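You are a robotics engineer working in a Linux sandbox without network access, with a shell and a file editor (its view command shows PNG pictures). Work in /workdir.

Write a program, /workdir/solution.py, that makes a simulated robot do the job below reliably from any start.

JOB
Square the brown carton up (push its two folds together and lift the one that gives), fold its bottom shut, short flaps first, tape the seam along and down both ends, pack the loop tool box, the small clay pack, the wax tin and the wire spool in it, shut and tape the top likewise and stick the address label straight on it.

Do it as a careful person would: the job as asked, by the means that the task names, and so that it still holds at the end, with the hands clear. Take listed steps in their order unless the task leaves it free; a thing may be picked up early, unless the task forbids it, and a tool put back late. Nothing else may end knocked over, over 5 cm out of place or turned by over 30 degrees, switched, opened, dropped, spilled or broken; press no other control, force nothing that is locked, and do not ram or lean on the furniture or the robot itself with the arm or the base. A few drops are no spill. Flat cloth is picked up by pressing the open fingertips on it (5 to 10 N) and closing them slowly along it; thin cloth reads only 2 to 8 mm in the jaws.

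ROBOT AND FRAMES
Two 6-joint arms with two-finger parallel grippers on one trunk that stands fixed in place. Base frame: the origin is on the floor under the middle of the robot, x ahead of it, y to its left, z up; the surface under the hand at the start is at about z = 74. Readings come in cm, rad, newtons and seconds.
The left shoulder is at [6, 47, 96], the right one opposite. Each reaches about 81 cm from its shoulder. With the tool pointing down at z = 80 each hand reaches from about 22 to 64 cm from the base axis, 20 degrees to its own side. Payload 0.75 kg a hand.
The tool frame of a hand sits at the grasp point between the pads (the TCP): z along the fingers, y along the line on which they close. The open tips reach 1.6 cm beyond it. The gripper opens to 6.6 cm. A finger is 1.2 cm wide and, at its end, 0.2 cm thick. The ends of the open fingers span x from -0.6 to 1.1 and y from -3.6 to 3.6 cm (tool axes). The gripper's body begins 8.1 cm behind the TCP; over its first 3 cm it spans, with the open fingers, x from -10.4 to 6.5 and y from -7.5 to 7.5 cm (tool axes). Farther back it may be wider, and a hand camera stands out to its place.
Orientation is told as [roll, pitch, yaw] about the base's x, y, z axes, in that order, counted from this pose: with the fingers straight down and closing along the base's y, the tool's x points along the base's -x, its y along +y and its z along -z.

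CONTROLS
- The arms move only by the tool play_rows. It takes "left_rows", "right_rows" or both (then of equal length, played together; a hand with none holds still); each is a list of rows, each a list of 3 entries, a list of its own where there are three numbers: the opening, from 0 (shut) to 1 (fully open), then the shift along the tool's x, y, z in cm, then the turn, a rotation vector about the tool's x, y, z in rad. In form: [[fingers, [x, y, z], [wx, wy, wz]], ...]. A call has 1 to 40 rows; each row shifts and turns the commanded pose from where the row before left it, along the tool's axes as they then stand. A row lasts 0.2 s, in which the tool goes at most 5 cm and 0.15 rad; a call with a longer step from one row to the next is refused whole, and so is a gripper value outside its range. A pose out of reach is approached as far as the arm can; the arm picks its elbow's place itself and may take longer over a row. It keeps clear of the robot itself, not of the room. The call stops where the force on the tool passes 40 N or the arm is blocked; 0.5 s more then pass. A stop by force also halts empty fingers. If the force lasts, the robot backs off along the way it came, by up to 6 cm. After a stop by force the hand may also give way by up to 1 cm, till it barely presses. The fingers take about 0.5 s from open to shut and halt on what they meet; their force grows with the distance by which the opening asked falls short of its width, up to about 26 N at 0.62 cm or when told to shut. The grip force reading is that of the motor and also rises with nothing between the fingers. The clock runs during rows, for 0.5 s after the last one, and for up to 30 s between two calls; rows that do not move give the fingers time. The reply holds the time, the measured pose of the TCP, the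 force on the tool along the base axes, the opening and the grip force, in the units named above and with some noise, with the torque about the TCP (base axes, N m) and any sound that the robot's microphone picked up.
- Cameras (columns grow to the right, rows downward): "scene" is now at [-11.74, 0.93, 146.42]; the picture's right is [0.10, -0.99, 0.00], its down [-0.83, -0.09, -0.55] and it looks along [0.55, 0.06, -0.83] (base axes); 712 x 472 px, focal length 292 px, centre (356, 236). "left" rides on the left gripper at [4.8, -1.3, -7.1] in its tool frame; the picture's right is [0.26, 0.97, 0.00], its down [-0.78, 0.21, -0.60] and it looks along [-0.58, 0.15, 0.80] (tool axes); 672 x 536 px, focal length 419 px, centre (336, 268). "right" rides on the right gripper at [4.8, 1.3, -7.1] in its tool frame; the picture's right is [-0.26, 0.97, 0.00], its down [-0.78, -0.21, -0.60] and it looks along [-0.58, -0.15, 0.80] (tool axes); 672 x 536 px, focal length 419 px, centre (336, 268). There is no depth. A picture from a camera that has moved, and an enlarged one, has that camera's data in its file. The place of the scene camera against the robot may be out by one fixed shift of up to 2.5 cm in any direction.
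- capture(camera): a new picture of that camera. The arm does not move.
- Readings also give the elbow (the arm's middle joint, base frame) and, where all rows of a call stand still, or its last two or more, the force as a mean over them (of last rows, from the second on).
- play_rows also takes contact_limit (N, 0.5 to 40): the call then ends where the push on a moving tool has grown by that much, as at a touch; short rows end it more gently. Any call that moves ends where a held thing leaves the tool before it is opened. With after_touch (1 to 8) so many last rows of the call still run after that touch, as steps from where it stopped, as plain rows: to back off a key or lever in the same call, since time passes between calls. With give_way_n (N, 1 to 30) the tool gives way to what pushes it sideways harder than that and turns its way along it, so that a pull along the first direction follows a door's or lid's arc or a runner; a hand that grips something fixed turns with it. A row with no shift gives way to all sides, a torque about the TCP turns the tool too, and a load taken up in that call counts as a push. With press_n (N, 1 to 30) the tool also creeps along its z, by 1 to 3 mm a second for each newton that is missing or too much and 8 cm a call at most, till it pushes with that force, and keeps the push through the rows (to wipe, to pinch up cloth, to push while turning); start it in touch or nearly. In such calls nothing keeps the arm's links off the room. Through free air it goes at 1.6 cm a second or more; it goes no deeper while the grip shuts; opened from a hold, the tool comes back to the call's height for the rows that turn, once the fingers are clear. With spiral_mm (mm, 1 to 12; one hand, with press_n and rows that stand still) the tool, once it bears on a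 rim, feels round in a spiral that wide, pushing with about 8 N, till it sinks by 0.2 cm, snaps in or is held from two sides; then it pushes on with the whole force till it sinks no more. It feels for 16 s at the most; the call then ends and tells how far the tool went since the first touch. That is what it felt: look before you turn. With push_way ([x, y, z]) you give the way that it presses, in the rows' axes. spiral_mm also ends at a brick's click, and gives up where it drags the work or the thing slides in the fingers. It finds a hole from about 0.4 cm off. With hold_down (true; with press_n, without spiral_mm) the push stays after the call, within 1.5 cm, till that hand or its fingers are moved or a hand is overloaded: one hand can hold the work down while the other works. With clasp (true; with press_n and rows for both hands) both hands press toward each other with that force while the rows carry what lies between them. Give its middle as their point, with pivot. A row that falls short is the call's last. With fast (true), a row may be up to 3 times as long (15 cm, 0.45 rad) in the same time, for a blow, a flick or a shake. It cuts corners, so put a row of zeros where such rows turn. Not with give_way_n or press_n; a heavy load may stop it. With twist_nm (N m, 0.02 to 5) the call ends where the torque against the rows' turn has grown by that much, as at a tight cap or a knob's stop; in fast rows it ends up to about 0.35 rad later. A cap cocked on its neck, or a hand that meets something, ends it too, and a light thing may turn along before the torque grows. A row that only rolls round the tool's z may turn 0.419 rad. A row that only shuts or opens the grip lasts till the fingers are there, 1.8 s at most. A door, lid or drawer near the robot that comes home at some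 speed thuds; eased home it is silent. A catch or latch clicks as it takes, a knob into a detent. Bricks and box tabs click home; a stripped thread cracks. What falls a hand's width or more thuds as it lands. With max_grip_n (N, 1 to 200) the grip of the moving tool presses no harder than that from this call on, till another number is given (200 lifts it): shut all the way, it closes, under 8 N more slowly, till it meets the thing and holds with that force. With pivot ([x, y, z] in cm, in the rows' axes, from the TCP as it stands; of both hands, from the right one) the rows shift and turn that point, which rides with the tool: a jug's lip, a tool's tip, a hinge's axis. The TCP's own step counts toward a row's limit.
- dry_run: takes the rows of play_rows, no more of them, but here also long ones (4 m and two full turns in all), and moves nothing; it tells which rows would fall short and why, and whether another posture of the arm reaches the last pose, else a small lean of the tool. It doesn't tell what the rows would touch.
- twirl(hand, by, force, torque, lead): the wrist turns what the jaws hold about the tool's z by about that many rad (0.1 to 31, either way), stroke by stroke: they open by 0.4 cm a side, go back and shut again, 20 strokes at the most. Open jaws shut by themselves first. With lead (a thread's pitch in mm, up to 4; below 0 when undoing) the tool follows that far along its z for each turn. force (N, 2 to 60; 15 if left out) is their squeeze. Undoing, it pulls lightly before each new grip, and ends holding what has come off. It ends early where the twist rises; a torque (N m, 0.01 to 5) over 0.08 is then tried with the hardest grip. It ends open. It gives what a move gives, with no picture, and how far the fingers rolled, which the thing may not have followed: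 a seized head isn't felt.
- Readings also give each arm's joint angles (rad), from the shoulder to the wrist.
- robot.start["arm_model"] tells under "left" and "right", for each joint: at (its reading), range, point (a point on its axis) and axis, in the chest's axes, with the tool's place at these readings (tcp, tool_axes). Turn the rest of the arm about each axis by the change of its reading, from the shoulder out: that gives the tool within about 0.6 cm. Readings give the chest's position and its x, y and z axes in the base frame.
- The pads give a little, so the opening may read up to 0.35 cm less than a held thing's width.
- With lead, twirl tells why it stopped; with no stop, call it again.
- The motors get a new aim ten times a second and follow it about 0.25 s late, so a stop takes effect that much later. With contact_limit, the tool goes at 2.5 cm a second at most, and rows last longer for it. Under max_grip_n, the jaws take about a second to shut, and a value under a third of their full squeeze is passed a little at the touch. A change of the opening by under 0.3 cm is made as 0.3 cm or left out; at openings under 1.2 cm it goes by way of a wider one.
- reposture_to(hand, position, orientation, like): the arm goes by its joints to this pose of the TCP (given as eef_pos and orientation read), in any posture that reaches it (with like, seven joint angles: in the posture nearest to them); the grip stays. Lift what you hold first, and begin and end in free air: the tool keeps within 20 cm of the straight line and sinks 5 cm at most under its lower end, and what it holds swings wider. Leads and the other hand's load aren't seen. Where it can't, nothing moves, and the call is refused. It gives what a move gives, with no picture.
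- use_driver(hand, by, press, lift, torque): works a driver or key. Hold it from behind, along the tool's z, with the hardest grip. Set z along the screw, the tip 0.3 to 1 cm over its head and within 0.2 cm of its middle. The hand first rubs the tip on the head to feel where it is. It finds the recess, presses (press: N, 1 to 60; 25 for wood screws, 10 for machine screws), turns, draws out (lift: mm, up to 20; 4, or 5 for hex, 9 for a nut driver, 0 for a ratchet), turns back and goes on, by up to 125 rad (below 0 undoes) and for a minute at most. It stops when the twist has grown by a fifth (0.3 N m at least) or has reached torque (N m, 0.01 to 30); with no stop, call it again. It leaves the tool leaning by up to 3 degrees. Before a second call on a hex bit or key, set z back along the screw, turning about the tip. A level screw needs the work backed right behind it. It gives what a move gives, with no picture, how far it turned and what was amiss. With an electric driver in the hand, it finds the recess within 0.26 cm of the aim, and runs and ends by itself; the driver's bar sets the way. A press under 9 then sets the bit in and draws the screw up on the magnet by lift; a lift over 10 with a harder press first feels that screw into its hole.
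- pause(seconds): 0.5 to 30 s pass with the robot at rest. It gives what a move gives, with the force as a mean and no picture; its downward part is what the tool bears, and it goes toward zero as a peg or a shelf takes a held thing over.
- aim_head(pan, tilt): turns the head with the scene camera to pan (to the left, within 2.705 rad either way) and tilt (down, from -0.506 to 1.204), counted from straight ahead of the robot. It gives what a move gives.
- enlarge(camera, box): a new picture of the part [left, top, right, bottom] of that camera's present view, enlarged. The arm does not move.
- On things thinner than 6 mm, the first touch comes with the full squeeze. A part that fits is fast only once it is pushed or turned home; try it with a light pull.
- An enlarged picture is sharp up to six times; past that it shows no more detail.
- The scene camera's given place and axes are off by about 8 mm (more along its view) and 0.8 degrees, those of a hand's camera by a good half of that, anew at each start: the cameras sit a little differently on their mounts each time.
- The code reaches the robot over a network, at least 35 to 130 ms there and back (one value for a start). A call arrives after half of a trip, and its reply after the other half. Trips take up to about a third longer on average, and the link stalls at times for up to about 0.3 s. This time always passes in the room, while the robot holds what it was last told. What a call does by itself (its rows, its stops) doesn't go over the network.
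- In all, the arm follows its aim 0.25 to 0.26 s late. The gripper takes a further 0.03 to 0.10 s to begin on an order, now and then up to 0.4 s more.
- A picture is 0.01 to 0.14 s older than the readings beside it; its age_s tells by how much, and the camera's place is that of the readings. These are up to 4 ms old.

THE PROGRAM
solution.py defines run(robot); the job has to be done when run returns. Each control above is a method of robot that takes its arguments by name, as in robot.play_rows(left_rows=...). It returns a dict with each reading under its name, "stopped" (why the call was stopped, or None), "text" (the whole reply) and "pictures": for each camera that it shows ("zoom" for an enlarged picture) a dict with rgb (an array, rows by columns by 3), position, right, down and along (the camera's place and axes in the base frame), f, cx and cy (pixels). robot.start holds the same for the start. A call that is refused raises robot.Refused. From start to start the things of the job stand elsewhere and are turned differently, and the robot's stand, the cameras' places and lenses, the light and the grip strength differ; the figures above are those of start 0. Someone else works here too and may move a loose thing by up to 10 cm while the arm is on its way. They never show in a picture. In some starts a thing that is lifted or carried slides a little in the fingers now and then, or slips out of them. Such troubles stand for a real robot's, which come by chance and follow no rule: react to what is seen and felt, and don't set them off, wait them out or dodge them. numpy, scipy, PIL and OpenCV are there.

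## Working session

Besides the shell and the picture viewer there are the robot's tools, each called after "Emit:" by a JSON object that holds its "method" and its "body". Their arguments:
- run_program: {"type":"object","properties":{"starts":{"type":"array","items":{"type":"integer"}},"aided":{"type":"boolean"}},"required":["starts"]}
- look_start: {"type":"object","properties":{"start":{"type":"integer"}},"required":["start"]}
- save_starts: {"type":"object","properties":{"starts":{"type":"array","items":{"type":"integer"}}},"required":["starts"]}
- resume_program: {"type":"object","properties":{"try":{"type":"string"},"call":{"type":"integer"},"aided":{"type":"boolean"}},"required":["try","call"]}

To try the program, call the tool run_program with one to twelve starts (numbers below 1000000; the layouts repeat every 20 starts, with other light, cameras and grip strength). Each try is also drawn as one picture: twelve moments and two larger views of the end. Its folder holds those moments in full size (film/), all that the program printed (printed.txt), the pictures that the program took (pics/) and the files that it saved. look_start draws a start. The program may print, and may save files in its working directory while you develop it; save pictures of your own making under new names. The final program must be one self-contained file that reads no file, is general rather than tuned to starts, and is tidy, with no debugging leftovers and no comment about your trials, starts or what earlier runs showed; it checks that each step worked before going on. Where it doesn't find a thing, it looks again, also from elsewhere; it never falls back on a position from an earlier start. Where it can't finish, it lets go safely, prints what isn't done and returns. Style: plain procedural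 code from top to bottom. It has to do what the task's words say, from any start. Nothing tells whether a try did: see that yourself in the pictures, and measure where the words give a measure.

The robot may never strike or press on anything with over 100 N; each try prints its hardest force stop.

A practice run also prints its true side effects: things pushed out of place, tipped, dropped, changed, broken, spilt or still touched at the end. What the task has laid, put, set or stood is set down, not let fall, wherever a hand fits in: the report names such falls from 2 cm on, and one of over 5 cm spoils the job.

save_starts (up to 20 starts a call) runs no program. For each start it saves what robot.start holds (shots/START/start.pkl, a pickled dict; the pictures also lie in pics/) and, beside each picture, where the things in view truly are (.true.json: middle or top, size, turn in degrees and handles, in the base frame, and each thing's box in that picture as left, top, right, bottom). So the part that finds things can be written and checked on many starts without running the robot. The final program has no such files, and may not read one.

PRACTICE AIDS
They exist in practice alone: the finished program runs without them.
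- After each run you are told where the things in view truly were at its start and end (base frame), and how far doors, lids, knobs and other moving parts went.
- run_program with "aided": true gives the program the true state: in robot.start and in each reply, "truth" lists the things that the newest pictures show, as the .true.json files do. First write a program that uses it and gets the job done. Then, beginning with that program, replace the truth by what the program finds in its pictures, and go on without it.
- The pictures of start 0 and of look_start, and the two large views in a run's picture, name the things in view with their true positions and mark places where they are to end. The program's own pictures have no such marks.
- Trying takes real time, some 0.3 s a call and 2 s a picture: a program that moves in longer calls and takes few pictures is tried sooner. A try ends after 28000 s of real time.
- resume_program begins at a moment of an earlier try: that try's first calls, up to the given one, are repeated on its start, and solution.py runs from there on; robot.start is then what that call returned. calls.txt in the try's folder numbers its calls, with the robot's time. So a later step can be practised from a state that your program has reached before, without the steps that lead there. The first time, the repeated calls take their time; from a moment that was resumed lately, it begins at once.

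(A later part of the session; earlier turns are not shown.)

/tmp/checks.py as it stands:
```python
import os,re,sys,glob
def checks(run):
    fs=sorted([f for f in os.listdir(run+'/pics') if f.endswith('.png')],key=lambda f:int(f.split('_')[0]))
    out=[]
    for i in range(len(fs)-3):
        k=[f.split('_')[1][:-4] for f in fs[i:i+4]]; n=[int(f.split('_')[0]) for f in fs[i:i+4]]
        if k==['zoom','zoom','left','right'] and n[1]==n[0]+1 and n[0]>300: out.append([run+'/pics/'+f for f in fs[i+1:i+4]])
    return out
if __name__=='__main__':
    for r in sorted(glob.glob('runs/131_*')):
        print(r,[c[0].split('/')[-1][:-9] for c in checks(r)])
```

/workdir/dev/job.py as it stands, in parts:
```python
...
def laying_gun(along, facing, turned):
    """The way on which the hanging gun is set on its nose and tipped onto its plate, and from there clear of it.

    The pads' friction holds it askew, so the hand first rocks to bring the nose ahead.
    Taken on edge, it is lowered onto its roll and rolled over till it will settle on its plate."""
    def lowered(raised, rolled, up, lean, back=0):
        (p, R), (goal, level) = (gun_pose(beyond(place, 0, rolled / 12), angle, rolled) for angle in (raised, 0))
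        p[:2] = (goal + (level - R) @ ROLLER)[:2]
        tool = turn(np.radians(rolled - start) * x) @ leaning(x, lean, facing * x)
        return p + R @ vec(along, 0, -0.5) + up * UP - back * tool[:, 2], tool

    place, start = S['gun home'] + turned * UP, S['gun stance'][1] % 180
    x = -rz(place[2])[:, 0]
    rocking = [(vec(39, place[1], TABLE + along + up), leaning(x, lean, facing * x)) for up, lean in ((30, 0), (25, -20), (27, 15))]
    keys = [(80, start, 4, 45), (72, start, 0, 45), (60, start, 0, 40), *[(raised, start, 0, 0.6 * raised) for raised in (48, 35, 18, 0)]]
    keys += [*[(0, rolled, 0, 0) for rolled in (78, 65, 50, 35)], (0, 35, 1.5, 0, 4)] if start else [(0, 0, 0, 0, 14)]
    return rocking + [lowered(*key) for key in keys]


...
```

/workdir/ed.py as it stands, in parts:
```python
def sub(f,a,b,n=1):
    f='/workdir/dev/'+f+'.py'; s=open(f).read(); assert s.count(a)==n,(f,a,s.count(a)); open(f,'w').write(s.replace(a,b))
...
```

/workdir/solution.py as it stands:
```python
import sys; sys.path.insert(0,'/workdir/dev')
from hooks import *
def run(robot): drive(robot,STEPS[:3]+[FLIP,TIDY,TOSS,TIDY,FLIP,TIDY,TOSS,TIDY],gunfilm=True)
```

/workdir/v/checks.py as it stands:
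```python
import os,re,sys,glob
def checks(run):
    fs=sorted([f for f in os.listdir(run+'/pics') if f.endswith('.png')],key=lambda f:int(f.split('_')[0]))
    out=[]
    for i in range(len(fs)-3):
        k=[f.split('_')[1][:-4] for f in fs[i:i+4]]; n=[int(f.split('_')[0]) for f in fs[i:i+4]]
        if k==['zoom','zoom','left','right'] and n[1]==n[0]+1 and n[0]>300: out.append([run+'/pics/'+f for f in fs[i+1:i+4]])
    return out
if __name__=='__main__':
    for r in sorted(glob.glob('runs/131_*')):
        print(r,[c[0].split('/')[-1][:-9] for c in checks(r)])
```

```bash
cd /workdir && python3 - <<'E'
from ed import *
sub('job',"for raised in (48, 35, 18, 0)]]","for raised in (48, 35, 18, 3)]]")
E
python3 dev/mock.py "[4,2]" 2>&1 | tail -3; python3 build.py; cp solution.py sol_v5.py; cp -r dev dev_r149; wc -l solution.py; diff sol_v4.py solution.py; python3 -m pyflakes solution.py 2>&1 | head; grep -nE "DEBUG|open\(|truth|/workdir|pickle" solution.py; awk 'length>140' solution.py | wc -l; python3 -c "import solution"
```

```text
4 calls 499 rows 4678 skew 0 
The carton is packed, taped and labelled.
2 calls 484 rows 4545 skew -15 
unused ['run'] twice set() lines 2260 longest 140
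2260 solution.py
797c797
< def find_gun(shots, centre, radius, stances=GUN_STANCES, yaws=range(-180, 180, 12)):
---
> def find_gun(shots, centre, radius, stances=GUN_STANCES, yaws=range(-180, 180, 12), offsets=range(-12, 13, 4)):
811c811
<         guesses = [vec(*roll + step, raised, rolled) for step in product((-4, 0, 4), (-4, 0, 4), yaws)]
---
>         guesses = [vec(*roll + step, raised, rolled) for step in product(offsets, offsets, yaws)]
815c815
<     if match > 0.25:
---
>     if match > 0.35:
819c819
<     return match > 0.25
---
>     return match > 0.35
1302c1302
<         if not find_gun([take(robot, 'right')], known, 12, [(0, 0)], known[2] + np.arange(-36, 37, 12)):
---
>         if not find_gun([take(robot, 'right')], known, 12, [(0, 0)], known[2] + np.arange(-36, 37, 12), (-4, 0, 4)):
1329c1329
<     top = vec(*(SHOULDER['right'][:2] + unit(out) * np.clip(np.linalg.norm(out), 28, 46)), TABLE + 25 + along)
---
>     top = vec(*(SHOULDER['right'][:2] + unit(out) * np.clip(np.linalg.norm(out), 28, 46)), TABLE + 30 + along)
1334c1334
<     """The way on which the hanging gun is lowered onto its plate, and from there clear of it.
---
>     """The way on which the hanging gun is set on its nose and tipped onto its plate, and from there clear of it.
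1336,1339c1336,1341
<     Taken on edge, it is lowered onto its roll and tipped over till it will settle on its plate."""
<     def lowered(raised, rolled, up, back=0):
<         p, R = gun_pose(beyond(place, 0, rolled / 12), raised, rolled)
<         tool = turn(np.radians(rolled - start) * x) @ leaning(x, raised / 2, facing * x)
---
>     The pads' friction holds it askew, so the hand first rocks to bring the nose ahead.
>     Taken on edge, it is lowered onto its roll and rolled over till it will settle on its plate."""
>     def lowered(raised, rolled, up, lean, back=0):
>         (p, R), (goal, level) = (gun_pose(beyond(place, 0, rolled / 12), angle, rolled) for angle in (raised, 0))
>         p[:2] = (goal + (level - R) @ ROLLER)[:2]
>         tool = turn(np.radians(rolled - start) * x) @ leaning(x, lean, facing * x)
1344,1346c1346,1349
<     keys = [(80, start, 5), (80, start, 1), *[(raised, start, 0) for raised in (65, 50, 35, 18, 0)]]
<     keys += [*[(0, rolled, 0) for rolled in (78, 65, 50, 35)], (0, 35, 1.5, 4)] if start else [(0, 0, 0, 14)]
<     return [lowered(*key) for key in keys]
---
>     rocking = [(vec(39, place[1], TABLE + along + up), leaning(x, lean, facing * x)) for up, lean in ((30, 0), (25, -20), (27, 15))]
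>     keys = [(80, start, 4, 45), (72, start, 0, 45), (60, start, 0, 40), *[(raised, start, 0, 0.6 * raised) for raised in (48, 35, 18, 3)]]
>     keys += [*[(0, rolled, 0, 0) for rolled in (78, 65, 50, 35)], (0, 35, 1.5, 0, 4)] if start else [(0, 0, 0, 0, 14)]
>     return rocking + [lowered(*key) for key in keys]
1353,1354c1356,1359
<     for point in down:
<         move(robot, 'right', *point, step=1)
---
>     for p, R in down:
>         move(robot, 'right', p, R, step=1)
>         if np.linalg.norm(pose('right')[0] - p) > 2:
>             raise Mishap('the tape gun does not tip over')
1366c1371
<         return worst - 0.01 * abs(lean) - 0.015 * abs(turned) + 0.06 * along
---
>         return worst - 0.01 * abs(lean) - (0.015 if any(S['gun stance']) else 0.04) * abs(turned) + 0.06 * along + 0.15 * facing
1368c1373
<     choices = product((6, 2.5), (1, -1), (-30, -15, 0, 15, 30), (-35, -15, 0, 15, 35))
---
>     choices = product((6, 3), (1, -1), (-30, -15, 0, 15, 30), (-35, -15, 0, 15, 35))
python3.13: No module named pyflakes
1894:def push_open(robot, start, squeeze):
1967:        push_open(robot, 0, (20, 24, 17, 27)[S['attempt'] % 4])
1970:        push_open(robot, angle, 5)
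0
```

Emit:
{"method": "run_program", "body": {"starts": [280,281,282,283,284,286,289,291,293,295,298,299]}}

```text
start 280: the program ran to its end; ended at 1688 s after 827 calls; force stops 0; side effects: none; picture: runs/149_start280/film.png
truly, at the start (base frame, cm): loop tool box middle [46.4, 32.8, 75.2], turned 85.0 degrees; brown carton inside top [46.0, -1.6, 81.8], turned -110.0 degrees; small clay pack middle [29.3, 13.8, 75.6], turned 82.0 degrees; wax tin middle [46.7, 15.9, 75.3], turned -165.0 degrees; wire spool middle [64.1, 35.3, 75.7], turned 173.0 degrees; address label middle [60.9, 23.7, 81.5], turned -104.0 degrees; brown carton back bottom flap middle [36.8, -14.3, 75.1], turned to 0.0 degrees (shut 90.0, open 0.0); brown carton front bottom flap middle [41.8, -0.2, 74.2], turned to 0.0 degrees (shut 90.0, open 0.0); brown carton left bottom flap middle [43.4, 3.0, 74.8], turned to 0.0 degrees (shut 90.0, open 0.0); brown carton back wall middle [45.0, -17.2, 75.1], turned to 178.0 degrees (shut 90.0, open 0.0); lid middle [46.0, 52.5, 84.6], turned -90.0 degrees; label feeder middle [63.5, 23.1, 77.7], turned -104.0 degrees; brown carton left wall middle [51.1, 0.3, 74.8], turned to 2.0 degrees (shut 90.0, open 0.0); shellac tub middle [46.0, 52.5, 79.4], turned -90.0 degrees; brown carton back top flap middle [53.1, -20.1, 75.1], turned to 0.0 degrees (shut 90.0, open 0.0); brown carton front top flap middle [58.1, -5.9, 74.2], turned to 0.0 degrees (shut 90.0, open 0.0)
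truly, at the end (base frame, cm): brown carton middle [41.4, -8.5, 79.0], turned -75.0 degrees; address label middle [30.7, -11.8, 84.0], turned -166.0 degrees; lid middle [46.0, 52.5, 84.6], turned -90.0 degrees; lid middle [46.0, -62.0, 84.6], turned -90.0 degrees; shellac tub middle [46.0, 52.5, 79.4], turned -90.0 degrees; clay slip tub middle [46.0, -62.0, 79.4], turned -90.0 degrees
truly, parts that move: brown carton back bottom flap turns from 90 (shut) to 0 (open) degrees: 0 at the start, -24.8 to 90.4 on the way, 90 at the end; brown carton front bottom flap turns from 90 (shut) to 0 (open) degrees: 0 at the start, -25.8 to 90.4 on the way, 90 at the end; brown carton left bottom flap turns from 90 (shut) to 0 (open) degrees: 0 at the start, -1.3 to 170.8 on the way, 89.7 at the end; brown carton back wall turns from 90 (shut) to 0 (open) degrees: 178 at the start, 45 to 178 on the way, 92.6 at the end; brown carton left wall turns from 90 (shut) to 0 (open) degrees: 2 at the start, 2 to 135 on the way, 87.4 at the end; brown carton back top flap turns from 90 (shut) to 0 (open) degrees: 0 at the start, -36.5 to 90.5 on the way, 90.3 at the end; brown carton front top flap turns from 90 (shut) to 0 (open) degrees: 0 at the start, -36.3 to 90.5 on the way, 90.4 at the end; brown carton left top flap turns from 90 (shut) to 0 (open) degrees: 0 at the start, 0 to 160.2 on the way, 96.3 at the end
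The carton is packed, taped and labelled.

start 281: the program ran to its end; ended at 1622 s after 797 calls; force stops 0; side effects: none; picture: runs/149_start281/film.png
truly, at the start (base frame, cm): brown carton middle [46.1, -10.1, 74.2], turned -80.0 degrees; loop tool box middle [43.2, 26.8, 75.2], turned 101.0 degrees; brown carton inside top [42.0, -10.9, 81.8], turned -80.0 degrees; small clay pack middle [36.1, 14.3, 75.6], turned -170.0 degrees; wax tin middle [32.1, 5.7, 75.3], turned -168.0 degrees; wire spool middle [56.7, 23.4, 75.7], turned 171.0 degrees; address label middle [59.7, 6.8, 81.5], turned -80.0 degrees; brown carton left bottom flap middle [37.4, -8.1, 74.8], turned to 0.0 degrees (shut 90.0, open 0.0); brown carton front bottom flap middle [37.6, -11.6, 74.2], turned to 0.0 degrees (shut 90.0, open 0.0); brown carton left wall middle [45.5, -6.7, 74.8], turned to 2.0 degrees (shut 90.0, open 0.0); brown carton back bottom flap middle [40.2, -26.4, 75.1], turned to 0.0 degrees (shut 90.0, open 0.0); brown carton back wall middle [48.7, -24.9, 75.1], turned to 178.0 degrees (shut 90.0, open 0.0); brown carton left top flap middle [53.6, -5.3, 74.8], turned to 0.0 degrees (shut 90.0, open 0.0); brown carton front top flap middle [54.6, -8.7, 74.2], turned to 0.0 degrees (shut 90.0, open 0.0); brown carton back top flap middle [57.2, -23.4, 75.1], turned to 0.0 degrees (shut 90.0, open 0.0); lid middle [46.0, 42.5, 84.6], turned -90.0 degrees
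truly, at the end (base frame, cm): brown carton middle [40.9, -8.5, 79.0], turned -77.0 degrees; address label middle [30.6, -10.1, 84.0], turned -165.0 degrees; lid middle [46.0, 42.5, 84.6], turned -90.0 degrees; lid middle [46.0, -72.0, 84.6], turned -90.0 degrees; shellac tub middle [46.0, 42.5, 79.4], turned -90.0 degrees; clay slip tub middle [46.0, -72.0, 79.4], turned -90.0 degrees; red tape gun middle [47.4, -48.4, 76.9], turned 8.0 degrees
truly, parts that move: brown carton left bottom flap turns from 90 (shut) to 0 (open) degrees: 0 at the start, 0 to 157.7 on the way, 89.7 at the end; brown carton front bottom flap turns from 90 (shut) to 0 (open) degrees: 0 at the start, -25.8 to 90.4 on the way, 90 at the end; brown carton left wall turns from 90 (shut) to 0 (open) degrees: 2 at the start, 2 to 135 on the way, 87.4 at the end; brown carton back bottom flap turns from 90 (shut) to 0 (open) degrees: 0 at the start, -24.4 to 90.5 on the way, 90 at the end; brown carton back wall turns from 90 (shut) to 0 (open) degrees: 178 at the start, 45 to 178 on the way, 92.6 at the end; brown carton left top flap turns from 90 (shut) to 0 (open) degrees: 0 at the start, 0 to 164.7 on the way, 99.9 at the end; brown carton front top flap turns from 90 (shut) to 0 (open) degrees: 0 at the start, -35.2 to 90.6 on the way, 90.5 at the end; brown carton back top flap turns from 90 (shut) to 0 (open) degrees: 0 at the start, -37.9 to 90.6 on the way, 90.5 at the end
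The carton is packed, taped and labelled.

start 282: the program ran to its end; ended at 1163 s after 643 calls; force stops 0; side effects: none; picture: runs/149_start282/film.png
truly, at the start (base frame, cm): brown carton middle [50.0, -13.1, 74.2], turned -114.0 degrees; loop tool box middle [50.3, 21.0, 75.2], turned 1.0 degrees; brown carton inside top [46.1, -11.4, 81.8], turned -114.0 degrees; small clay pack middle [46.2, 11.0, 75.6], turned 69.0 degrees; wax tin middle [44.5, 29.7, 75.3], turned -152.0 degrees; wire spool middle [63.4, 33.4, 75.7], turned -176.0 degrees; address label middle [63.4, 15.1, 81.5], turned -78.0 degrees; brown carton front bottom flap middle [42.1, -9.6, 74.2], turned to 0.0 degrees (shut 90.0, open 0.0); brown carton left bottom flap middle [43.9, -6.5, 74.8], turned to 0.0 degrees (shut 90.0, open 0.0); brown carton back bottom flap middle [36.0, -23.3, 75.1], turned to 0.0 degrees (shut 90.0, open 0.0); brown carton left wall middle [51.4, -9.9, 74.8], turned to 2.0 degrees (shut 90.0, open 0.0); lid middle [51.0, 42.5, 84.6], turned -90.0 degrees; brown carton back wall middle [43.9, -26.8, 75.1], turned to 178.0 degrees (shut 90.0, open 0.0); brown carton left top flap middle [58.9, -13.2, 74.8], turned to 0.0 degrees (shut 90.0, open 0.0); shellac tub middle [51.0, 42.5, 79.4], turned -90.0 degrees; brown carton front top flap middle [57.9, -16.6, 74.2], turned to 0.0 degrees (shut 90.0, open 0.0)
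truly, at the end (base frame, cm): brown carton middle [44.3, -4.8, 79.0], turned -75.0 degrees; loop tool box middle [39.7, -6.3, 76.4], turned -73.0 degrees; brown carton inside top [36.9, -6.8, 74.8], turned -75.0 degrees; small clay pack middle [36.0, 36.2, 75.6], turned -100.0 degrees; wax tin middle [44.5, 29.7, 75.3], turned -152.0 degrees; wire spool middle [63.4, 33.4, 75.7], turned -176.0 degrees; address label middle [63.4, 15.1, 81.5], turned -78.0 degrees; lid middle [51.0, 42.5, 84.6], turned -90.0 degrees; lid middle [51.0, -72.0, 84.6], turned -90.0 degrees; shellac tub middle [51.0, 42.5, 79.4], turned -90.0 degrees; clay slip tub middle [51.0, -72.0, 79.4], turned -90.0 degrees
truly, parts that move: brown carton front bottom flap turns from 90 (shut) to 0 (open) degrees: 0 at the start, -25.5 to 90.5 on the way, 90.1 at the end; brown carton left bottom flap turns from 90 (shut) to 0 (open) degrees: 0 at the start, 0 to 163.3 on the way, 91.5 at the end; brown carton back bottom flap turns from 90 (shut) to 0 (open) degrees: 0 at the start, -24.1 to 90.7 on the way, 90.5 at the end; brown carton left wall turns from 90 (shut) to 0 (open) degrees: 2 at the start, 2 to 135 on the way, 87.5 at the end; brown carton back wall turns from 90 (shut) to 0 (open) degrees: 178 at the start, 45 to 178 on the way, 92.5 at the end; brown carton left top flap turns from 90 (shut) to 0 (open) degrees: 0 at the start, 0 to 1.7 on the way, 1.4 at the end; brown carton front top flap turns from 90 (shut) to 0 (open) degrees: 0 at the start, -39.1 to 2.3 on the way, -19.8 at the end; brown carton back top flap turns from 90 (shut) to 0 (open) degrees: 0 at the start, -43 to 1.4 on the way, -22 at the end
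While trying to pack the clay pack: the clay pack has been moved
While trying to pack the clay pack: the clay pack has been moved
While trying to pack the clay pack: the clay pack has been moved
While trying to pack the clay pack: the clay pack has been moved
While trying to pack the clay pack: the clay pack has been moved
While trying to pack the clay pack: the clay pack has been moved
Not done: pack the clay pack; pack the wire spool; pack the wax tin; fold the top's short flaps; fold the top's long flaps; tape the top; put the label on; rub it down, straight; leave the tape gun lying in its place

start 283: the program ran to its end; ended at 1564 s after 787 calls; force stops 0; side effects: none; picture: runs/149_start283/film.png
truly, at the start (base frame, cm): brown carton middle [45.1, -12.6, 74.2], turned -91.0 degrees; loop tool box middle [35.9, 27.5, 75.2], turned 18.0 degrees; brown carton inside top [40.9, -12.6, 81.8], turned -91.0 degrees; small clay pack middle [49.7, 19.0, 75.6], turned 4.0 degrees; wax tin middle [47.8, 9.2, 75.3], turned 6.0 degrees; wire spool middle [40.6, 11.6, 75.7], turned -81.0 degrees; address label middle [62.2, 13.9, 81.5], turned -90.0 degrees; brown carton left bottom flap middle [36.9, -9.0, 74.8], turned to 0.0 degrees (shut 90.0, open 0.0); brown carton front bottom flap middle [36.5, -12.5, 74.2], turned to 0.0 degrees (shut 90.0, open 0.0); brown carton left wall middle [45.2, -9.1, 74.8], turned to 2.0 degrees (shut 90.0, open 0.0); brown carton back bottom flap middle [36.3, -27.5, 75.1], turned to 0.0 degrees (shut 90.0, open 0.0); brown carton back wall middle [45.0, -27.6, 75.1], turned to 178.0 degrees (shut 90.0, open 0.0); brown carton left top flap middle [53.4, -9.2, 74.8], turned to 0.0 degrees (shut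 90.0, open 0.0); brown carton front top flap middle [53.8, -12.7, 74.2], turned to 0.0 degrees (shut 90.0, open 0.0); brown carton back top flap middle [53.6, -27.7, 75.1], turned to 0.0 degrees (shut 90.0, open 0.0); lid middle [46.0, 42.5, 84.6], turned -90.0 degrees
truly, at the end (base frame, cm): brown carton middle [41.0, -8.5, 79.0], turned -77.0 degrees; address label middle [30.9, -11.8, 84.0], turned -167.0 degrees; lid middle [46.0, 42.5, 84.6], turned -90.0 degrees; lid middle [46.0, -72.0, 84.6], turned -90.0 degrees; shellac tub middle [46.0, 42.5, 79.4], turned -90.0 degrees; clay slip tub middle [46.0, -72.0, 79.4], turned -90.0 degrees; red tape gun middle [47.9, -48.3, 76.9], turned 6.0 degrees
truly, parts that move: brown carton left bottom flap turns from 90 (shut) to 0 (open) degrees: 0 at the start, 0 to 159.2 on the way, 89.7 at the end; brown carton front bottom flap turns from 90 (shut) to 0 (open) degrees: 0 at the start, -25.7 to 90.5 on the way, 90 at the end; brown carton left wall turns from 90 (shut) to 0 (open) degrees: 2 at the start, 2 to 135 on the way, 87.5 at the end; brown carton back bottom flap turns from 90 (shut) to 0 (open) degrees: 0 at the start, -25.2 to 90.7 on the way, 90 at the end; brown carton back wall turns from 90 (shut) to 0 (open) degrees: 178 at the start, 45 to 178 on the way, 92.5 at the end; brown carton left top flap turns from 90 (shut) to 0 (open) degrees: 0 at the start, 0 to 145.2 on the way, 90.4 at the end; brown carton front top flap turns from 90 (shut) to 0 (open) degrees: 0 at the start, -44.2 to 90.4 on the way, 90.3 at the end; brown carton back top flap turns from 90 (shut) to 0 (open) degrees: 0 at the start, -41.9 to 90.5 on the way, 90.3 at the end
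The carton is packed, taped and labelled.

start 284: the program ran to its end; ended at 1826 s after 916 calls; force stops 0; side effects: none; picture: runs/149_start284/film.png
truly, at the start (base frame, cm): brown carton middle [36.7, -13.4, 74.2], turned -68.0 degrees; loop tool box middle [40.3, 20.0, 75.2], turned 6.0 degrees; brown carton inside top [32.8, -15.0, 81.8], turned -68.0 degrees; small clay pack middle [42.4, 32.2, 75.6], turned -3.0 degrees; wax tin middle [33.5, 11.7, 75.3], turned 110.0 degrees; wire spool middle [32.1, 27.8, 75.7], turned 2.0 degrees; address label middle [58.5, 19.2, 81.5], turned -104.0 degrees; brown carton left bottom flap middle [27.8, -13.3, 74.8], turned to 0.0 degrees (shut 90.0, open 0.0); brown carton left wall middle [35.4, -10.2, 74.8], turned to 2.0 degrees (shut 90.0, open 0.0); brown carton front bottom flap middle [28.7, -16.7, 74.2], turned to 0.0 degrees (shut 90.0, open 0.0); brown carton left top flap middle [43.0, -7.0, 74.8], turned to 0.0 degrees (shut 90.0, open 0.0); lid middle [46.0, 42.5, 84.6], turned -90.0 degrees; brown carton front top flap middle [44.7, -10.1, 74.2], turned to 0.0 degrees (shut 90.0, open 0.0); brown carton back bottom flap middle [34.4, -30.6, 75.1], turned to 0.0 degrees (shut 90.0, open 0.0); brown carton back wall middle [42.4, -27.3, 75.1], turned to 178.0 degrees (shut 90.0, open 0.0); shellac tub middle [46.0, 42.5, 79.4], turned -90.0 degrees
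truly, at the end (base frame, cm): brown carton middle [41.2, -8.7, 79.0], turned -78.0 degrees; address label middle [30.9, -10.9, 84.0], turned -167.0 degrees; lid middle [46.0, 42.5, 84.6], turned -90.0 degrees; lid middle [46.0, -72.0, 84.6], turned -90.0 degrees; shellac tub middle [46.0, 42.5, 79.4], turned -90.0 degrees; clay slip tub middle [46.0, -72.0, 79.4], turned -90.0 degrees; red tape gun middle [49.3, -48.2, 76.9], turned 6.0 degrees
truly, parts that move: brown carton left bottom flap turns from 90 (shut) to 0 (open) degrees: 0 at the start, -0.8 to 163.7 on the way, 89.7 at the end; brown carton left wall turns from 90 (shut) to 0 (open) degrees: 2 at the start, 2 to 135 on the way, 89.2 at the end; brown carton front bottom flap turns from 90 (shut) to 0 (open) degrees: 0 at the start, -24.7 to 90.7 on the way, 90 at the end; brown carton left top flap turns from 90 (shut) to 0 (open) degrees: 0 at the start, -0.4 to 162.8 on the way, 98.9 at the end; brown carton front top flap turns from 90 (shut) to 0 (open) degrees: 0 at the start, -36.8 to 90.8 on the way, 90.7 at the end; brown carton back bottom flap turns from 90 (shut) to 0 (open) degrees: 0 at the start, -24.8 to 90.7 on the way, 90 at the end; brown carton back wall turns from 90 (shut) to 0 (open) degrees: 178 at the start, 45 to 178 on the way, 90.8 at the end; brown carton back top flap turns from 90 (shut) to 0 (open) degrees: 0 at the start, -41.8 to 90.8 on the way, 90.6 at the end
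While trying to make room: the clay pack is not in the left hand
While trying to tape the bottom: the tape gun is not in the right hand
The carton is packed, taped and labelled.

start 286: the program ran to its end; ended at 1659 s after 818 calls; force stops 0; side effects: none; picture: runs/149_start286/film.png
truly, at the start (base frame, cm): brown carton middle [43.0, -10.7, 74.2], turned -80.0 degrees; loop tool box middle [42.2, 18.3, 75.2], turned 100.0 degrees; brown carton inside top [38.9, -11.4, 81.8], turned -80.0 degrees; small clay pack middle [31.9, 14.1, 75.6], turned -54.0 degrees; wax tin middle [39.5, 36.2, 75.3], turned -137.0 degrees; wire spool middle [30.4, 30.6, 75.7], turned 36.0 degrees; address label middle [55.0, 20.1, 81.5], turned -83.0 degrees; lid middle [41.0, 47.5, 84.6], turned -90.0 degrees; shellac tub middle [41.0, 47.5, 79.4], turned -90.0 degrees; label feeder middle [57.6, 20.4, 77.7], turned -83.0 degrees; brown carton left bottom flap middle [34.3, -8.7, 74.8], turned to 0.0 degrees (shut 90.0, open 0.0); brown carton front bottom flap middle [34.5, -12.2, 74.2], turned to 0.0 degrees (shut 90.0, open 0.0); brown carton left wall middle [42.4, -7.2, 74.8], turned to 2.0 degrees (shut 90.0, open 0.0); brown carton left top flap middle [50.5, -5.8, 74.8], turned to 0.0 degrees (shut 90.0, open 0.0); brown carton front top flap middle [51.5, -9.2, 74.2], turned to 0.0 degrees (shut 90.0, open 0.0); brown carton back bottom flap middle [37.1, -27.0, 75.1], turned to 0.0 degrees (shut 90.0, open 0.0)
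truly, at the end (base frame, cm): brown carton middle [40.4, -9.0, 79.0], turned -75.0 degrees; address label middle [30.1, -12.1, 83.9], turned -165.0 degrees; lid middle [41.0, 47.5, 84.6], turned -90.0 degrees; lid middle [41.0, -67.0, 84.6], turned -90.0 degrees; shellac tub middle [41.0, 47.5, 79.4], turned -90.0 degrees; clay slip tub middle [41.0, -67.0, 79.4], turned -90.0 degrees; red tape gun middle [43.7, -42.8, 76.9], turned 6.0 degrees
truly, parts that move: brown carton left bottom flap turns from 90 (shut) to 0 (open) degrees: 0 at the start, 0 to 163.3 on the way, 89.7 at the end; brown carton front bottom flap turns from 90 (shut) to 0 (open) degrees: 0 at the start, -24.5 to 91.2 on the way, 90 at the end; brown carton left wall turns from 90 (shut) to 0 (open) degrees: 2 at the start, 2 to 135 on the way, 89.8 at the end; brown carton left top flap turns from 90 (shut) to 0 (open) degrees: 0 at the start, 0 to 165.4 on the way, 98.8 at the end; brown carton front top flap turns from 90 (shut) to 0 (open) degrees: 0 at the start, -41.3 to 91 on the way, 90.8 at the end; brown carton back bottom flap turns from 90 (shut) to 0 (open) degrees: 0 at the start, -25.1 to 91.2 on the way, 90 at the end; brown carton back wall turns from 90 (shut) to 0 (open) degrees: 178 at the start, 45 to 178 on the way, 90.2 at the end; brown carton back top flap turns from 90 (shut) to 0 (open) degrees: 0 at the start, -45 to 91 on the way, 90.9 at the end
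The carton is packed, taped and labelled.

start 289: the program ran to its end; ended at 1614 s after 785 calls; force stops 0; side effects: none; picture: runs/149_start289/film.png
truly, at the start (base frame, cm): brown carton middle [37.6, -11.7, 74.2], turned -76.0 degrees; loop tool box middle [33.8, 10.9, 75.2], turned 12.0 degrees; brown carton inside top [33.6, -12.7, 81.8], turned -76.0 degrees; small clay pack middle [58.3, 37.4, 75.6], turned -20.0 degrees; wax tin middle [38.6, 20.4, 75.3], turned 109.0 degrees; wire spool middle [34.5, 31.1, 75.7], turned 176.0 degrees; address label middle [49.4, 16.7, 81.5], turned -65.0 degrees; lid middle [41.0, 47.5, 84.6], turned -90.0 degrees; label feeder middle [51.8, 17.8, 77.7], turned -65.0 degrees; shellac tub middle [41.0, 47.5, 79.4], turned -90.0 degrees; brown carton left bottom flap middle [28.8, -10.2, 74.8], turned to 0.0 degrees (shut 90.0, open 0.0); brown carton front bottom flap middle [29.3, -13.7, 74.2], turned to 0.0 degrees (shut 90.0, open 0.0); brown carton left wall middle [36.8, -8.3, 74.8], turned to 2.0 degrees (shut 90.0, open 0.0); brown carton left top flap middle [44.8, -6.3, 74.8], turned to 0.0 degrees (shut 90.0, open 0.0); brown carton front top flap middle [46.0, -9.6, 74.2], turned to 0.0 degrees (shut 90.0, open 0.0); brown carton back bottom flap middle [32.8, -28.3, 75.1], turned to 0.0 degrees (shut 90.0, open 0.0)
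truly, at the end (base frame, cm): brown carton middle [40.7, -9.0, 79.0], turned -77.0 degrees; address label middle [30.0, -11.5, 84.0], turned -166.0 degrees; lid middle [41.0, 47.5, 84.6], turned -90.0 degrees; lid middle [41.0, -67.0, 84.6], turned -90.0 degrees; shellac tub middle [41.0, 47.5, 79.4], turned -90.0 degrees; clay slip tub middle [41.0, -67.0, 79.4], turned -90.0 degrees; red tape gun middle [42.4, -43.1, 76.9], turned 6.0 degrees
truly, parts that move: brown carton left bottom flap turns from 90 (shut) to 0 (open) degrees: 0 at the start, 0 to 162.3 on the way, 89.7 at the end; brown carton front bottom flap turns from 90 (shut) to 0 (open) degrees: 0 at the start, -25.6 to 90.5 on the way, 90 at the end; brown carton left wall turns from 90 (shut) to 0 (open) degrees: 2 at the start, 2 to 135 on the way, 87.4 at the end; brown carton left top flap turns from 90 (shut) to 0 (open) degrees: 0 at the start, 0 to 164 on the way, 98.6 at the end; brown carton front top flap turns from 90 (shut) to 0 (open) degrees: 0 at the start, -42.5 to 90.5 on the way, 90.5 at the end; brown carton back bottom flap turns from 90 (shut) to 0 (open) degrees: 0 at the start, -24.8 to 90.7 on the way, 90 at the end; brown carton back wall turns from 90 (shut) to 0 (open) degrees: 178 at the start, 45 to 178 on the way, 92.6 at the end; brown carton back top flap turns from 90 (shut) to 0 (open) degrees: 0 at the start, -43.2 to 90.6 on the way, 90.4 at the end
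The carton is packed, taped and labelled.

start 291: the program ran to its end; ended at 1779 s after 886 calls; force stops 0; side effects: none; picture: runs/149_start291/film.png
truly, at the start (base frame, cm): brown carton middle [41.9, -7.4, 74.2], turned -70.0 degrees; loop tool box middle [61.0, 6.2, 75.2], turned 21.0 degrees; brown carton inside top [37.9, -8.8, 81.8], turned -70.0 degrees; small clay pack middle [39.3, 14.4, 75.6], turned 167.0 degrees; wax tin middle [47.5, 24.2, 75.3], turned 33.0 degrees; wire spool middle [41.5, 35.9, 75.7], turned -100.0 degrees; address label middle [64.5, 23.0, 81.5], turned -105.0 degrees; lid middle [51.0, 47.5, 84.6], turned -90.0 degrees; brown carton left bottom flap middle [32.9, -6.8, 74.8], turned to 0.0 degrees (shut 90.0, open 0.0); brown carton front bottom flap middle [33.7, -10.3, 74.2], turned to 0.0 degrees (shut 90.0, open 0.0); shellac tub middle [51.0, 47.5, 79.4], turned -90.0 degrees; brown carton left wall middle [40.7, -4.1, 74.8], turned to 2.0 degrees (shut 90.0, open 0.0); label feeder middle [67.0, 22.3, 77.7], turned -105.0 degrees; brown carton back bottom flap middle [38.7, -24.4, 75.1], turned to 0.0 degrees (shut 90.0, open 0.0); brown carton left top flap middle [48.4, -1.3, 74.8], turned to 0.0 degrees (shut 90.0, open 0.0); brown carton front top flap middle [50.0, -4.5, 74.2], turned to 0.0 degrees (shut 90.0, open 0.0)
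truly, at the end (base frame, cm): brown carton middle [44.8, -8.0, 79.0], turned -76.0 degrees; address label middle [34.5, -11.1, 84.0], turned -166.0 degrees; lid middle [51.0, 47.5, 84.6], turned -90.0 degrees; lid middle [51.0, -67.0, 84.6], turned -90.0 degrees; shellac tub middle [51.0, 47.5, 79.4], turned -90.0 degrees; clay slip tub middle [51.0, -67.0, 79.4], turned -90.0 degrees
truly, parts that move: brown carton left bottom flap turns from 90 (shut) to 0 (open) degrees: 0 at the start, 0 to 160 on the way, 89.7 at the end; brown carton front bottom flap turns from 90 (shut) to 0 (open) degrees: 0 at the start, -24.9 to 90.5 on the way, 90 at the end; brown carton left wall turns from 90 (shut) to 0 (open) degrees: 2 at the start, 2 to 135 on the way, 87.4 at the end; brown carton back bottom flap turns from 90 (shut) to 0 (open) degrees: 0 at the start, -25 to 90.6 on the way, 90 at the end; brown carton left top flap turns from 90 (shut) to 0 (open) degrees: 0 at the start, -0.8 to 160.1 on the way, 93 at the end; brown carton front top flap turns from 90 (shut) to 0 (open) degrees: 0 at the start, -40.2 to 90.4 on the way, 90.3 at the end; brown carton back wall turns from 90 (shut) to 0 (open) degrees: 178 at the start, 45 to 178 on the way, 92.6 at the end; brown carton back top flap turns from 90 (shut) to 0 (open) degrees: 0 at the start, -44 to 90.5 on the way, 90.3 at the end
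While trying to make room: the clay pack has been moved
While trying to square the carton up: the fold has not given
The carton is packed, taped and labelled.

start 293: the program ran to its end; ended at 1712 s after 864 calls; force stops 0; side effects: none; picture: runs/149_start293/film.png
truly, at the start (base frame, cm): brown carton middle [42.2, -6.5, 74.2], turned -59.0 degrees; loop tool box middle [55.9, 34.5, 75.2], turned 171.0 degrees; brown carton inside top [38.6, -8.6, 81.8], turned -59.0 degrees; small clay pack middle [44.7, 14.4, 75.6], turned 60.0 degrees; wax tin middle [33.1, 19.7, 75.3], turned -53.0 degrees; wire spool middle [32.7, 39.3, 75.7], turned 145.0 degrees; address label middle [60.5, 21.2, 81.5], turned -94.0 degrees; brown carton left bottom flap middle [33.3, -7.7, 74.8], turned to 0.0 degrees (shut 90.0, open 0.0); brown carton front bottom flap middle [34.8, -10.9, 74.2], turned to 0.0 degrees (shut 90.0, open 0.0); brown carton left wall middle [40.4, -3.5, 74.8], turned to 2.0 degrees (shut 90.0, open 0.0); brown carton back bottom flap middle [42.4, -23.8, 75.1], turned to 0.0 degrees (shut 90.0, open 0.0); brown carton left top flap middle [47.5, 0.7, 74.8], turned to 0.0 degrees (shut 90.0, open 0.0); brown carton front top flap middle [49.6, -2.1, 74.2], turned to 0.0 degrees (shut 90.0, open 0.0); brown carton back wall middle [49.8, -19.4, 75.1], turned to 178.0 degrees (shut 90.0, open 0.0); brown carton back top flap middle [57.3, -15.0, 75.1], turned to 0.0 degrees (shut 90.0, open 0.0); lid middle [46.0, 47.5, 84.6], turned -90.0 degrees
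truly, at the end (base frame, cm): brown carton middle [41.0, -9.1, 79.0], turned -76.0 degrees; address label middle [30.4, -12.1, 84.0], turned -167.0 degrees; lid middle [46.0, 47.5, 84.6], turned -90.0 degrees; lid middle [46.2, -67.8, 84.6], turned -91.0 degrees; shellac tub middle [46.0, 47.5, 79.4], turned -90.0 degrees; clay slip tub middle [46.2, -67.8, 79.4], turned -91.0 degrees; red tape gun middle [48.2, -43.6, 76.9], turned 8.0 degrees
truly, parts that move: brown carton left bottom flap turns from 90 (shut) to 0 (open) degrees: 0 at the start, 0 to 162.2 on the way, 89.7 at the end; brown carton front bottom flap turns from 90 (shut) to 0 (open) degrees: 0 at the start, -26.1 to 90.8 on the way, 90 at the end; brown carton left wall turns from 90 (shut) to 0 (open) degrees: 2 at the start, 2 to 135 on the way, 88.5 at the end; brown carton back bottom flap turns from 90 (shut) to 0 (open) degrees: 0 at the start, -25.3 to 90.9 on the way, 90 at the end; brown carton left top flap turns from 90 (shut) to 0 (open) degrees: 0 at the start, 0 to 163.1 on the way, 97.7 at the end; brown carton front top flap turns from 90 (shut) to 0 (open) degrees: 0 at the start, -41.7 to 90.6 on the way, 90.6 at the end; brown carton back wall turns from 90 (shut) to 0 (open) degrees: 178 at the start, 45 to 178 on the way, 91.5 at the end; brown carton back top flap turns from 90 (shut) to 0 (open) degrees: 0 at the start, -41.9 to 90.6 on the way, 90.4 at the end
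While trying to tape the bottom: the tape gun is not in the right hand
While trying to tape the top: the tape gun is not in the right hand
The carton is packed, taped and labelled.

start 295: the program ran to its end; ended at 1610 s after 779 calls; force stops 0; side effects: none; picture: runs/149_start295/film.png
truly, at the start (base frame, cm): brown carton middle [44.6, -11.6, 74.2], turned -93.0 degrees; loop tool box middle [38.7, 16.7, 75.2], turned -25.0 degrees; brown carton inside top [40.3, -11.4, 81.8], turned -93.0 degrees; small clay pack middle [34.4, 29.3, 75.6], turned -71.0 degrees; wax tin middle [49.8, 26.8, 75.3], turned -18.0 degrees; wire spool middle [38.2, 7.1, 75.7], turned -124.0 degrees; address label middle [55.6, 11.8, 81.5], turned -96.0 degrees; brown carton left bottom flap middle [36.5, -7.7, 74.8], turned to 0.0 degrees (shut 90.0, open 0.0); brown carton front bottom flap middle [35.9, -11.2, 74.2], turned to 0.0 degrees (shut 90.0, open 0.0); brown carton left wall middle [44.7, -8.1, 74.8], turned to 2.0 degrees (shut 90.0, open 0.0); brown carton back bottom flap middle [35.2, -26.1, 75.1], turned to 0.0 degrees (shut 90.0, open 0.0); brown carton left top flap middle [52.9, -8.4, 74.8], turned to 0.0 degrees (shut 90.0, open 0.0); brown carton back wall middle [43.9, -26.5, 75.1], turned to 178.0 degrees (shut 90.0, open 0.0); brown carton front top flap middle [53.2, -12.0, 74.2], turned to 0.0 degrees (shut 90.0, open 0.0); lid middle [41.0, 42.5, 84.6], turned -90.0 degrees; label feeder middle [58.2, 11.5, 77.7], turned -96.0 degrees
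truly, at the end (base frame, cm): brown carton middle [40.2, -8.4, 79.0], turned -77.0 degrees; address label middle [29.7, -11.5, 84.0], turned -167.0 degrees; lid middle [41.0, 42.5, 84.6], turned -90.0 degrees; lid middle [41.0, -72.0, 84.6], turned -90.0 degrees; shellac tub middle [41.0, 42.5, 79.4], turned -90.0 degrees; clay slip tub middle [41.0, -72.0, 79.4], turned -90.0 degrees; red tape gun middle [43.9, -48.2, 76.9], turned 7.0 degrees
truly, parts that move: brown carton left bottom flap turns from 90 (shut) to 0 (open) degrees: 0 at the start, 0 to 165.7 on the way, 89.7 at the end; brown carton front bottom flap turns from 90 (shut) to 0 (open) degrees: 0 at the start, -26.3 to 90.9 on the way, 90 at the end; brown carton left wall turns from 90 (shut) to 0 (open) degrees: 2 at the start, 2 to 135 on the way, 88.3 at the end; brown carton back bottom flap turns from 90 (shut) to 0 (open) degrees: 0 at the start, -25.5 to 90.7 on the way, 90 at the end; brown carton left top flap turns from 90 (shut) to 0 (open) degrees: 0 at the start, 0 to 145.2 on the way, 91.2 at the end; brown carton back wall turns from 90 (shut) to 0 (open) degrees: 178 at the start, 45 to 178 on the way, 91.7 at the end; brown carton front top flap turns from 90 (shut) to 0 (open) degrees: 0 at the start, -39.6 to 90.4 on the way, 90.4 at the end; brown carton right bottom flap turns from 90 (shut) to 0 (open) degrees: -0 at the start, -0 to 167.2 on the way, 89.7 at the end
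The carton is packed, taped and labelled.

start 298: the program ran to its end; ended at 1676 s after 801 calls; force stops 0; side effects: none; picture: runs/149_start298/film.png
truly, at the start (base frame, cm): brown carton middle [41.4, -12.8, 74.2], turned -88.0 degrees; loop tool box middle [44.2, 18.0, 75.2], turned 78.0 degrees; brown carton inside top [37.2, -12.9, 81.8], turned -88.0 degrees; small clay pack middle [33.1, 5.3, 75.6], turned -74.0 degrees; wax tin middle [33.5, 16.5, 75.3], turned -65.0 degrees; wire spool middle [61.2, 26.7, 75.7], turned -144.0 degrees; address label middle [60.3, 8.8, 81.5], turned -62.0 degrees; lid middle [46.0, 42.5, 84.6], turned -90.0 degrees; brown carton left bottom flap middle [33.0, -9.5, 74.8], turned to 0.0 degrees (shut 90.0, open 0.0); brown carton front bottom flap middle [32.7, -13.1, 74.2], turned to 0.0 degrees (shut 90.0, open 0.0); brown carton left wall middle [41.2, -9.3, 74.8], turned to 2.0 degrees (shut 90.0, open 0.0); brown carton back bottom flap middle [33.3, -28.0, 75.1], turned to 0.0 degrees (shut 90.0, open 0.0); shellac tub middle [46.0, 42.5, 79.4], turned -90.0 degrees; brown carton left top flap middle [49.5, -9.0, 74.8], turned to 0.0 degrees (shut 90.0, open 0.0); brown carton back wall middle [41.9, -27.7, 75.1], turned to 178.0 degrees (shut 90.0, open 0.0); brown carton front top flap middle [50.0, -12.5, 74.2], turned to 0.0 degrees (shut 90.0, open 0.0)
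truly, at the end (base frame, cm): brown carton middle [40.9, -7.9, 79.0], turned -76.0 degrees; address label middle [30.4, -9.3, 84.0], turned -164.0 degrees; lid middle [46.0, 42.5, 84.6], turned -90.0 degrees; lid middle [46.0, -72.0, 84.6], turned -90.0 degrees; shellac tub middle [46.0, 42.5, 79.4], turned -90.0 degrees; clay slip tub middle [46.0, -72.0, 79.4], turned -90.0 degrees; red tape gun middle [48.5, -47.9, 76.9], turned 7.0 degrees
truly, parts that move: brown carton left bottom flap turns from 90 (shut) to 0 (open) degrees: 0 at the start, 0 to 164.8 on the way, 89.7 at the end; brown carton front bottom flap turns from 90 (shut) to 0 (open) degrees: 0 at the start, -25.6 to 90.8 on the way, 90 at the end; brown carton left wall turns from 90 (shut) to 0 (open) degrees: 2 at the start, 2 to 135 on the way, 88.9 at the end; brown carton back bottom flap turns from 90 (shut) to 0 (open) degrees: 0 at the start, -24.6 to 90.9 on the way, 90 at the end; brown carton left top flap turns from 90 (shut) to 0 (open) degrees: 0 at the start, 0 to 145.2 on the way, 92.7 at the end; brown carton back wall turns from 90 (shut) to 0 (open) degrees: 178 at the start, 45 to 178 on the way, 91.1 at the end; brown carton front top flap turns from 90 (shut) to 0 (open) degrees: 0 at the start, -39.7 to 90.6 on the way, 90.4 at the end; brown carton back top flap turns from 90 (shut) to 0 (open) degrees: 0 at the start, -40.8 to 90.8 on the way, 90.5 at the end
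The carton is packed, taped and labelled.

start 299: the program ran to its end; ended at 1650 s after 827 calls; force stops 0; side effects: none; picture: runs/149_start299/film.png
truly, at the start (base frame, cm): brown carton middle [47.5, -7.6, 74.2], turned -126.0 degrees; loop tool box middle [62.6, 32.0, 75.2], turned 79.0 degrees; brown carton inside top [44.1, -5.1, 81.8], turned -126.0 degrees; small clay pack middle [45.7, 31.7, 75.6], turned 161.0 degrees; wax tin middle [28.1, 27.8, 75.3], turned 97.0 degrees; wire spool middle [31.7, 13.7, 75.7], turned 171.0 degrees; address label middle [53.5, 15.0, 81.5], turned -76.0 degrees; brown carton back bottom flap middle [31.7, -14.6, 75.1], turned to 0.0 degrees (shut 90.0, open 0.0); label feeder middle [56.0, 15.7, 77.7], turned -76.0 degrees; lid middle [41.0, 47.5, 84.6], turned -90.0 degrees; brown carton front bottom flap middle [40.5, -2.5, 74.2], turned to 0.0 degrees (shut 90.0, open 0.0); brown carton left bottom flap middle [42.9, 0.1, 74.8], turned to 0.0 degrees (shut 90.0, open 0.0); brown carton back wall middle [38.7, -19.7, 75.1], turned to 178.0 degrees (shut 90.0, open 0.0); shellac tub middle [41.0, 47.5, 79.4], turned -90.0 degrees; brown carton left wall middle [49.6, -4.7, 74.8], turned to 2.0 degrees (shut 90.0, open 0.0); brown carton back top flap middle [45.7, -24.8, 75.1], turned to 0.0 degrees (shut 90.0, open 0.0)
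truly, at the end (base frame, cm): brown carton middle [41.3, -8.8, 79.0], turned -76.0 degrees; address label middle [30.7, -11.7, 84.0], turned -165.0 degrees; lid middle [41.0, 47.5, 84.6], turned -90.0 degrees; lid middle [41.0, -67.0, 84.6], turned -90.0 degrees; shellac tub middle [41.0, 47.5, 79.4], turned -90.0 degrees; clay slip tub middle [41.0, -67.0, 79.4], turned -90.0 degrees; red tape gun middle [43.6, -43.0, 76.9], turned 8.0 degrees
truly, parts that move: brown carton back bottom flap turns from 90 (shut) to 0 (open) degrees: 0 at the start, -23.7 to 90.6 on the way, 90 at the end; brown carton front bottom flap turns from 90 (shut) to 0 (open) degrees: 0 at the start, -24.5 to 90.8 on the way, 90 at the end; brown carton left bottom flap turns from 90 (shut) to 0 (open) degrees: 0 at the start, 0 to 161 on the way, 89.7 at the end; brown carton back wall turns from 90 (shut) to 0 (open) degrees: 178 at the start, 45 to 178 on the way, 89.1 at the end; brown carton left wall turns from 90 (shut) to 0 (open) degrees: 2 at the start, 2 to 135 on the way, 90.9 at the end; brown carton back top flap turns from 90 (shut) to 0 (open) degrees: 0 at the start, -45.4 to 90.8 on the way, 90.6 at the end; brown carton front top flap turns from 90 (shut) to 0 (open) degrees: 0 at the start, -39.2 to 90.8 on the way, 90.7 at the end; brown carton left top flap turns from 90 (shut) to 0 (open) degrees: 0 at the start, 0 to 166.1 on the way, 99.1 at the end
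While trying to pack the wax tin: the wax tin has been moved
The carton is packed, taped and labelled.
```

```bash
cd /workdir && cmp solution.py sol_v5.py && echo same && cat v/ver.py && ls runs | tail -15
```

```text
same
import sys,glob,os,cv2,numpy as np
sys.path.insert(0,'/workdir/v')
from checks import checks
pat,out=sys.argv[1],sys.argv[2]
rows=[]
for r in sorted(glob.glob('/workdir/runs/'+pat)):
    if 'packed, taped' not in open(r+'/printed.txt').read(): continue
    cs=checks(r)
    fs=sorted([f for f in os.listdir(r+'/pics') if f.endswith('.png')],key=lambda f:int(f.split('_')[0]))
    num=lambda p:int(p.split('/')[-1].split('_')[0])
    gaps=[num(b[0])-num(a[0]) for a,b in zip(cs,cs[1:])]
    k=int(np.argmax(gaps))
    lefts=[f for f in fs if f.endswith('left.png') and num(cs[k][2])<int(f.split('_')[0])<num(cs[k+1][0])]
    zs=[f for f in fs if f.endswith('zoom.png')]
    files=cs[k]+[r+'/pics/'+lefts[-1]]+cs[-1]+[r+'/pics/'+zs[-2]]
    ims=[]
    for f in files:
        im=cv2.imread(f); im=cv2.resize(im,(200,150),interpolation=cv2.INTER_AREA)
        g=np.log(0.33)/np.log(max(0.05,im.mean()/255)); im=(255*(im/255)**min(1,g)).astype(np.uint8); ims.append(im)
    cv2.putText(ims[0],r[-3:],(2,14),0,0.5,(0,255,255),1)
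    rows.append(np.hstack(ims))
n=int(sys.argv[3]) if len(sys.argv)>3 else 6
for i in range(0,len(rows),n): cv2.imwrite(f'/workdir/v/{out}{i//n}.png',np.vstack(rows[i:i+n]))
print(len(rows))
148_start242
148_start244
148_start255
149_start280
149_start281
149_start282
149_start283
149_start284
149_start286
149_start289
149_start291
149_start293
149_start295
149_start298
149_start299
```

```bash
cd /workdir && tail -40 runs/149_start282/printed.txt; ls runs/149_start282/pics | tail -20; tail -20 runs/149_start282/calls.txt
```

```text
While trying to pack the clay pack: the clay pack has been moved
While trying to pack the clay pack: the clay pack has been moved
While trying to pack the clay pack: the clay pack has been moved
While trying to pack the clay pack: the clay pack has been moved
While trying to pack the clay pack: the clay pack has been moved
While trying to pack the clay pack: the clay pack has been moved
Not done: pack the clay pack; pack the wire spool; pack the wax tin; fold the top's short flaps; fold the top's long flaps; tape the top; put the label on; rub it down, straight; leave the tape gun lying in its place
625_left.json
625_left.png
629_left.json
629_left.png
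646_zoom.json
646_zoom.png
647_zoom.json
647_zoom.png
652_left.json
652_left.png
659_left.json
659_left.png
676_zoom.json
676_zoom.png
677_zoom.json
677_zoom.png
681_left.json
681_left.png
686_left.json
686_left.png
624 1141.1 s capture
625 1142.5 s play_rows
626 1143.7 s play_rows
627 1144.6 s play_rows
628 1145.7 s pause
629 1145.7 s capture
630 1146.5 s reposture_to
631 1147.3 s reposture_to
632 1148.0 s reposture_to
633 1148.8 s reposture_to
634 1149.9 s play_rows
635 1150.7 s play_rows
636 1151.4 s reposture_to
637 1152.2 s reposture_to
638 1152.9 s reposture_to
639 1153.7 s reposture_to
640 1154.8 s play_rows
641 1156.0 s play_rows
642 1158.1 s play_rows
643 1162.7 s play_rows
```

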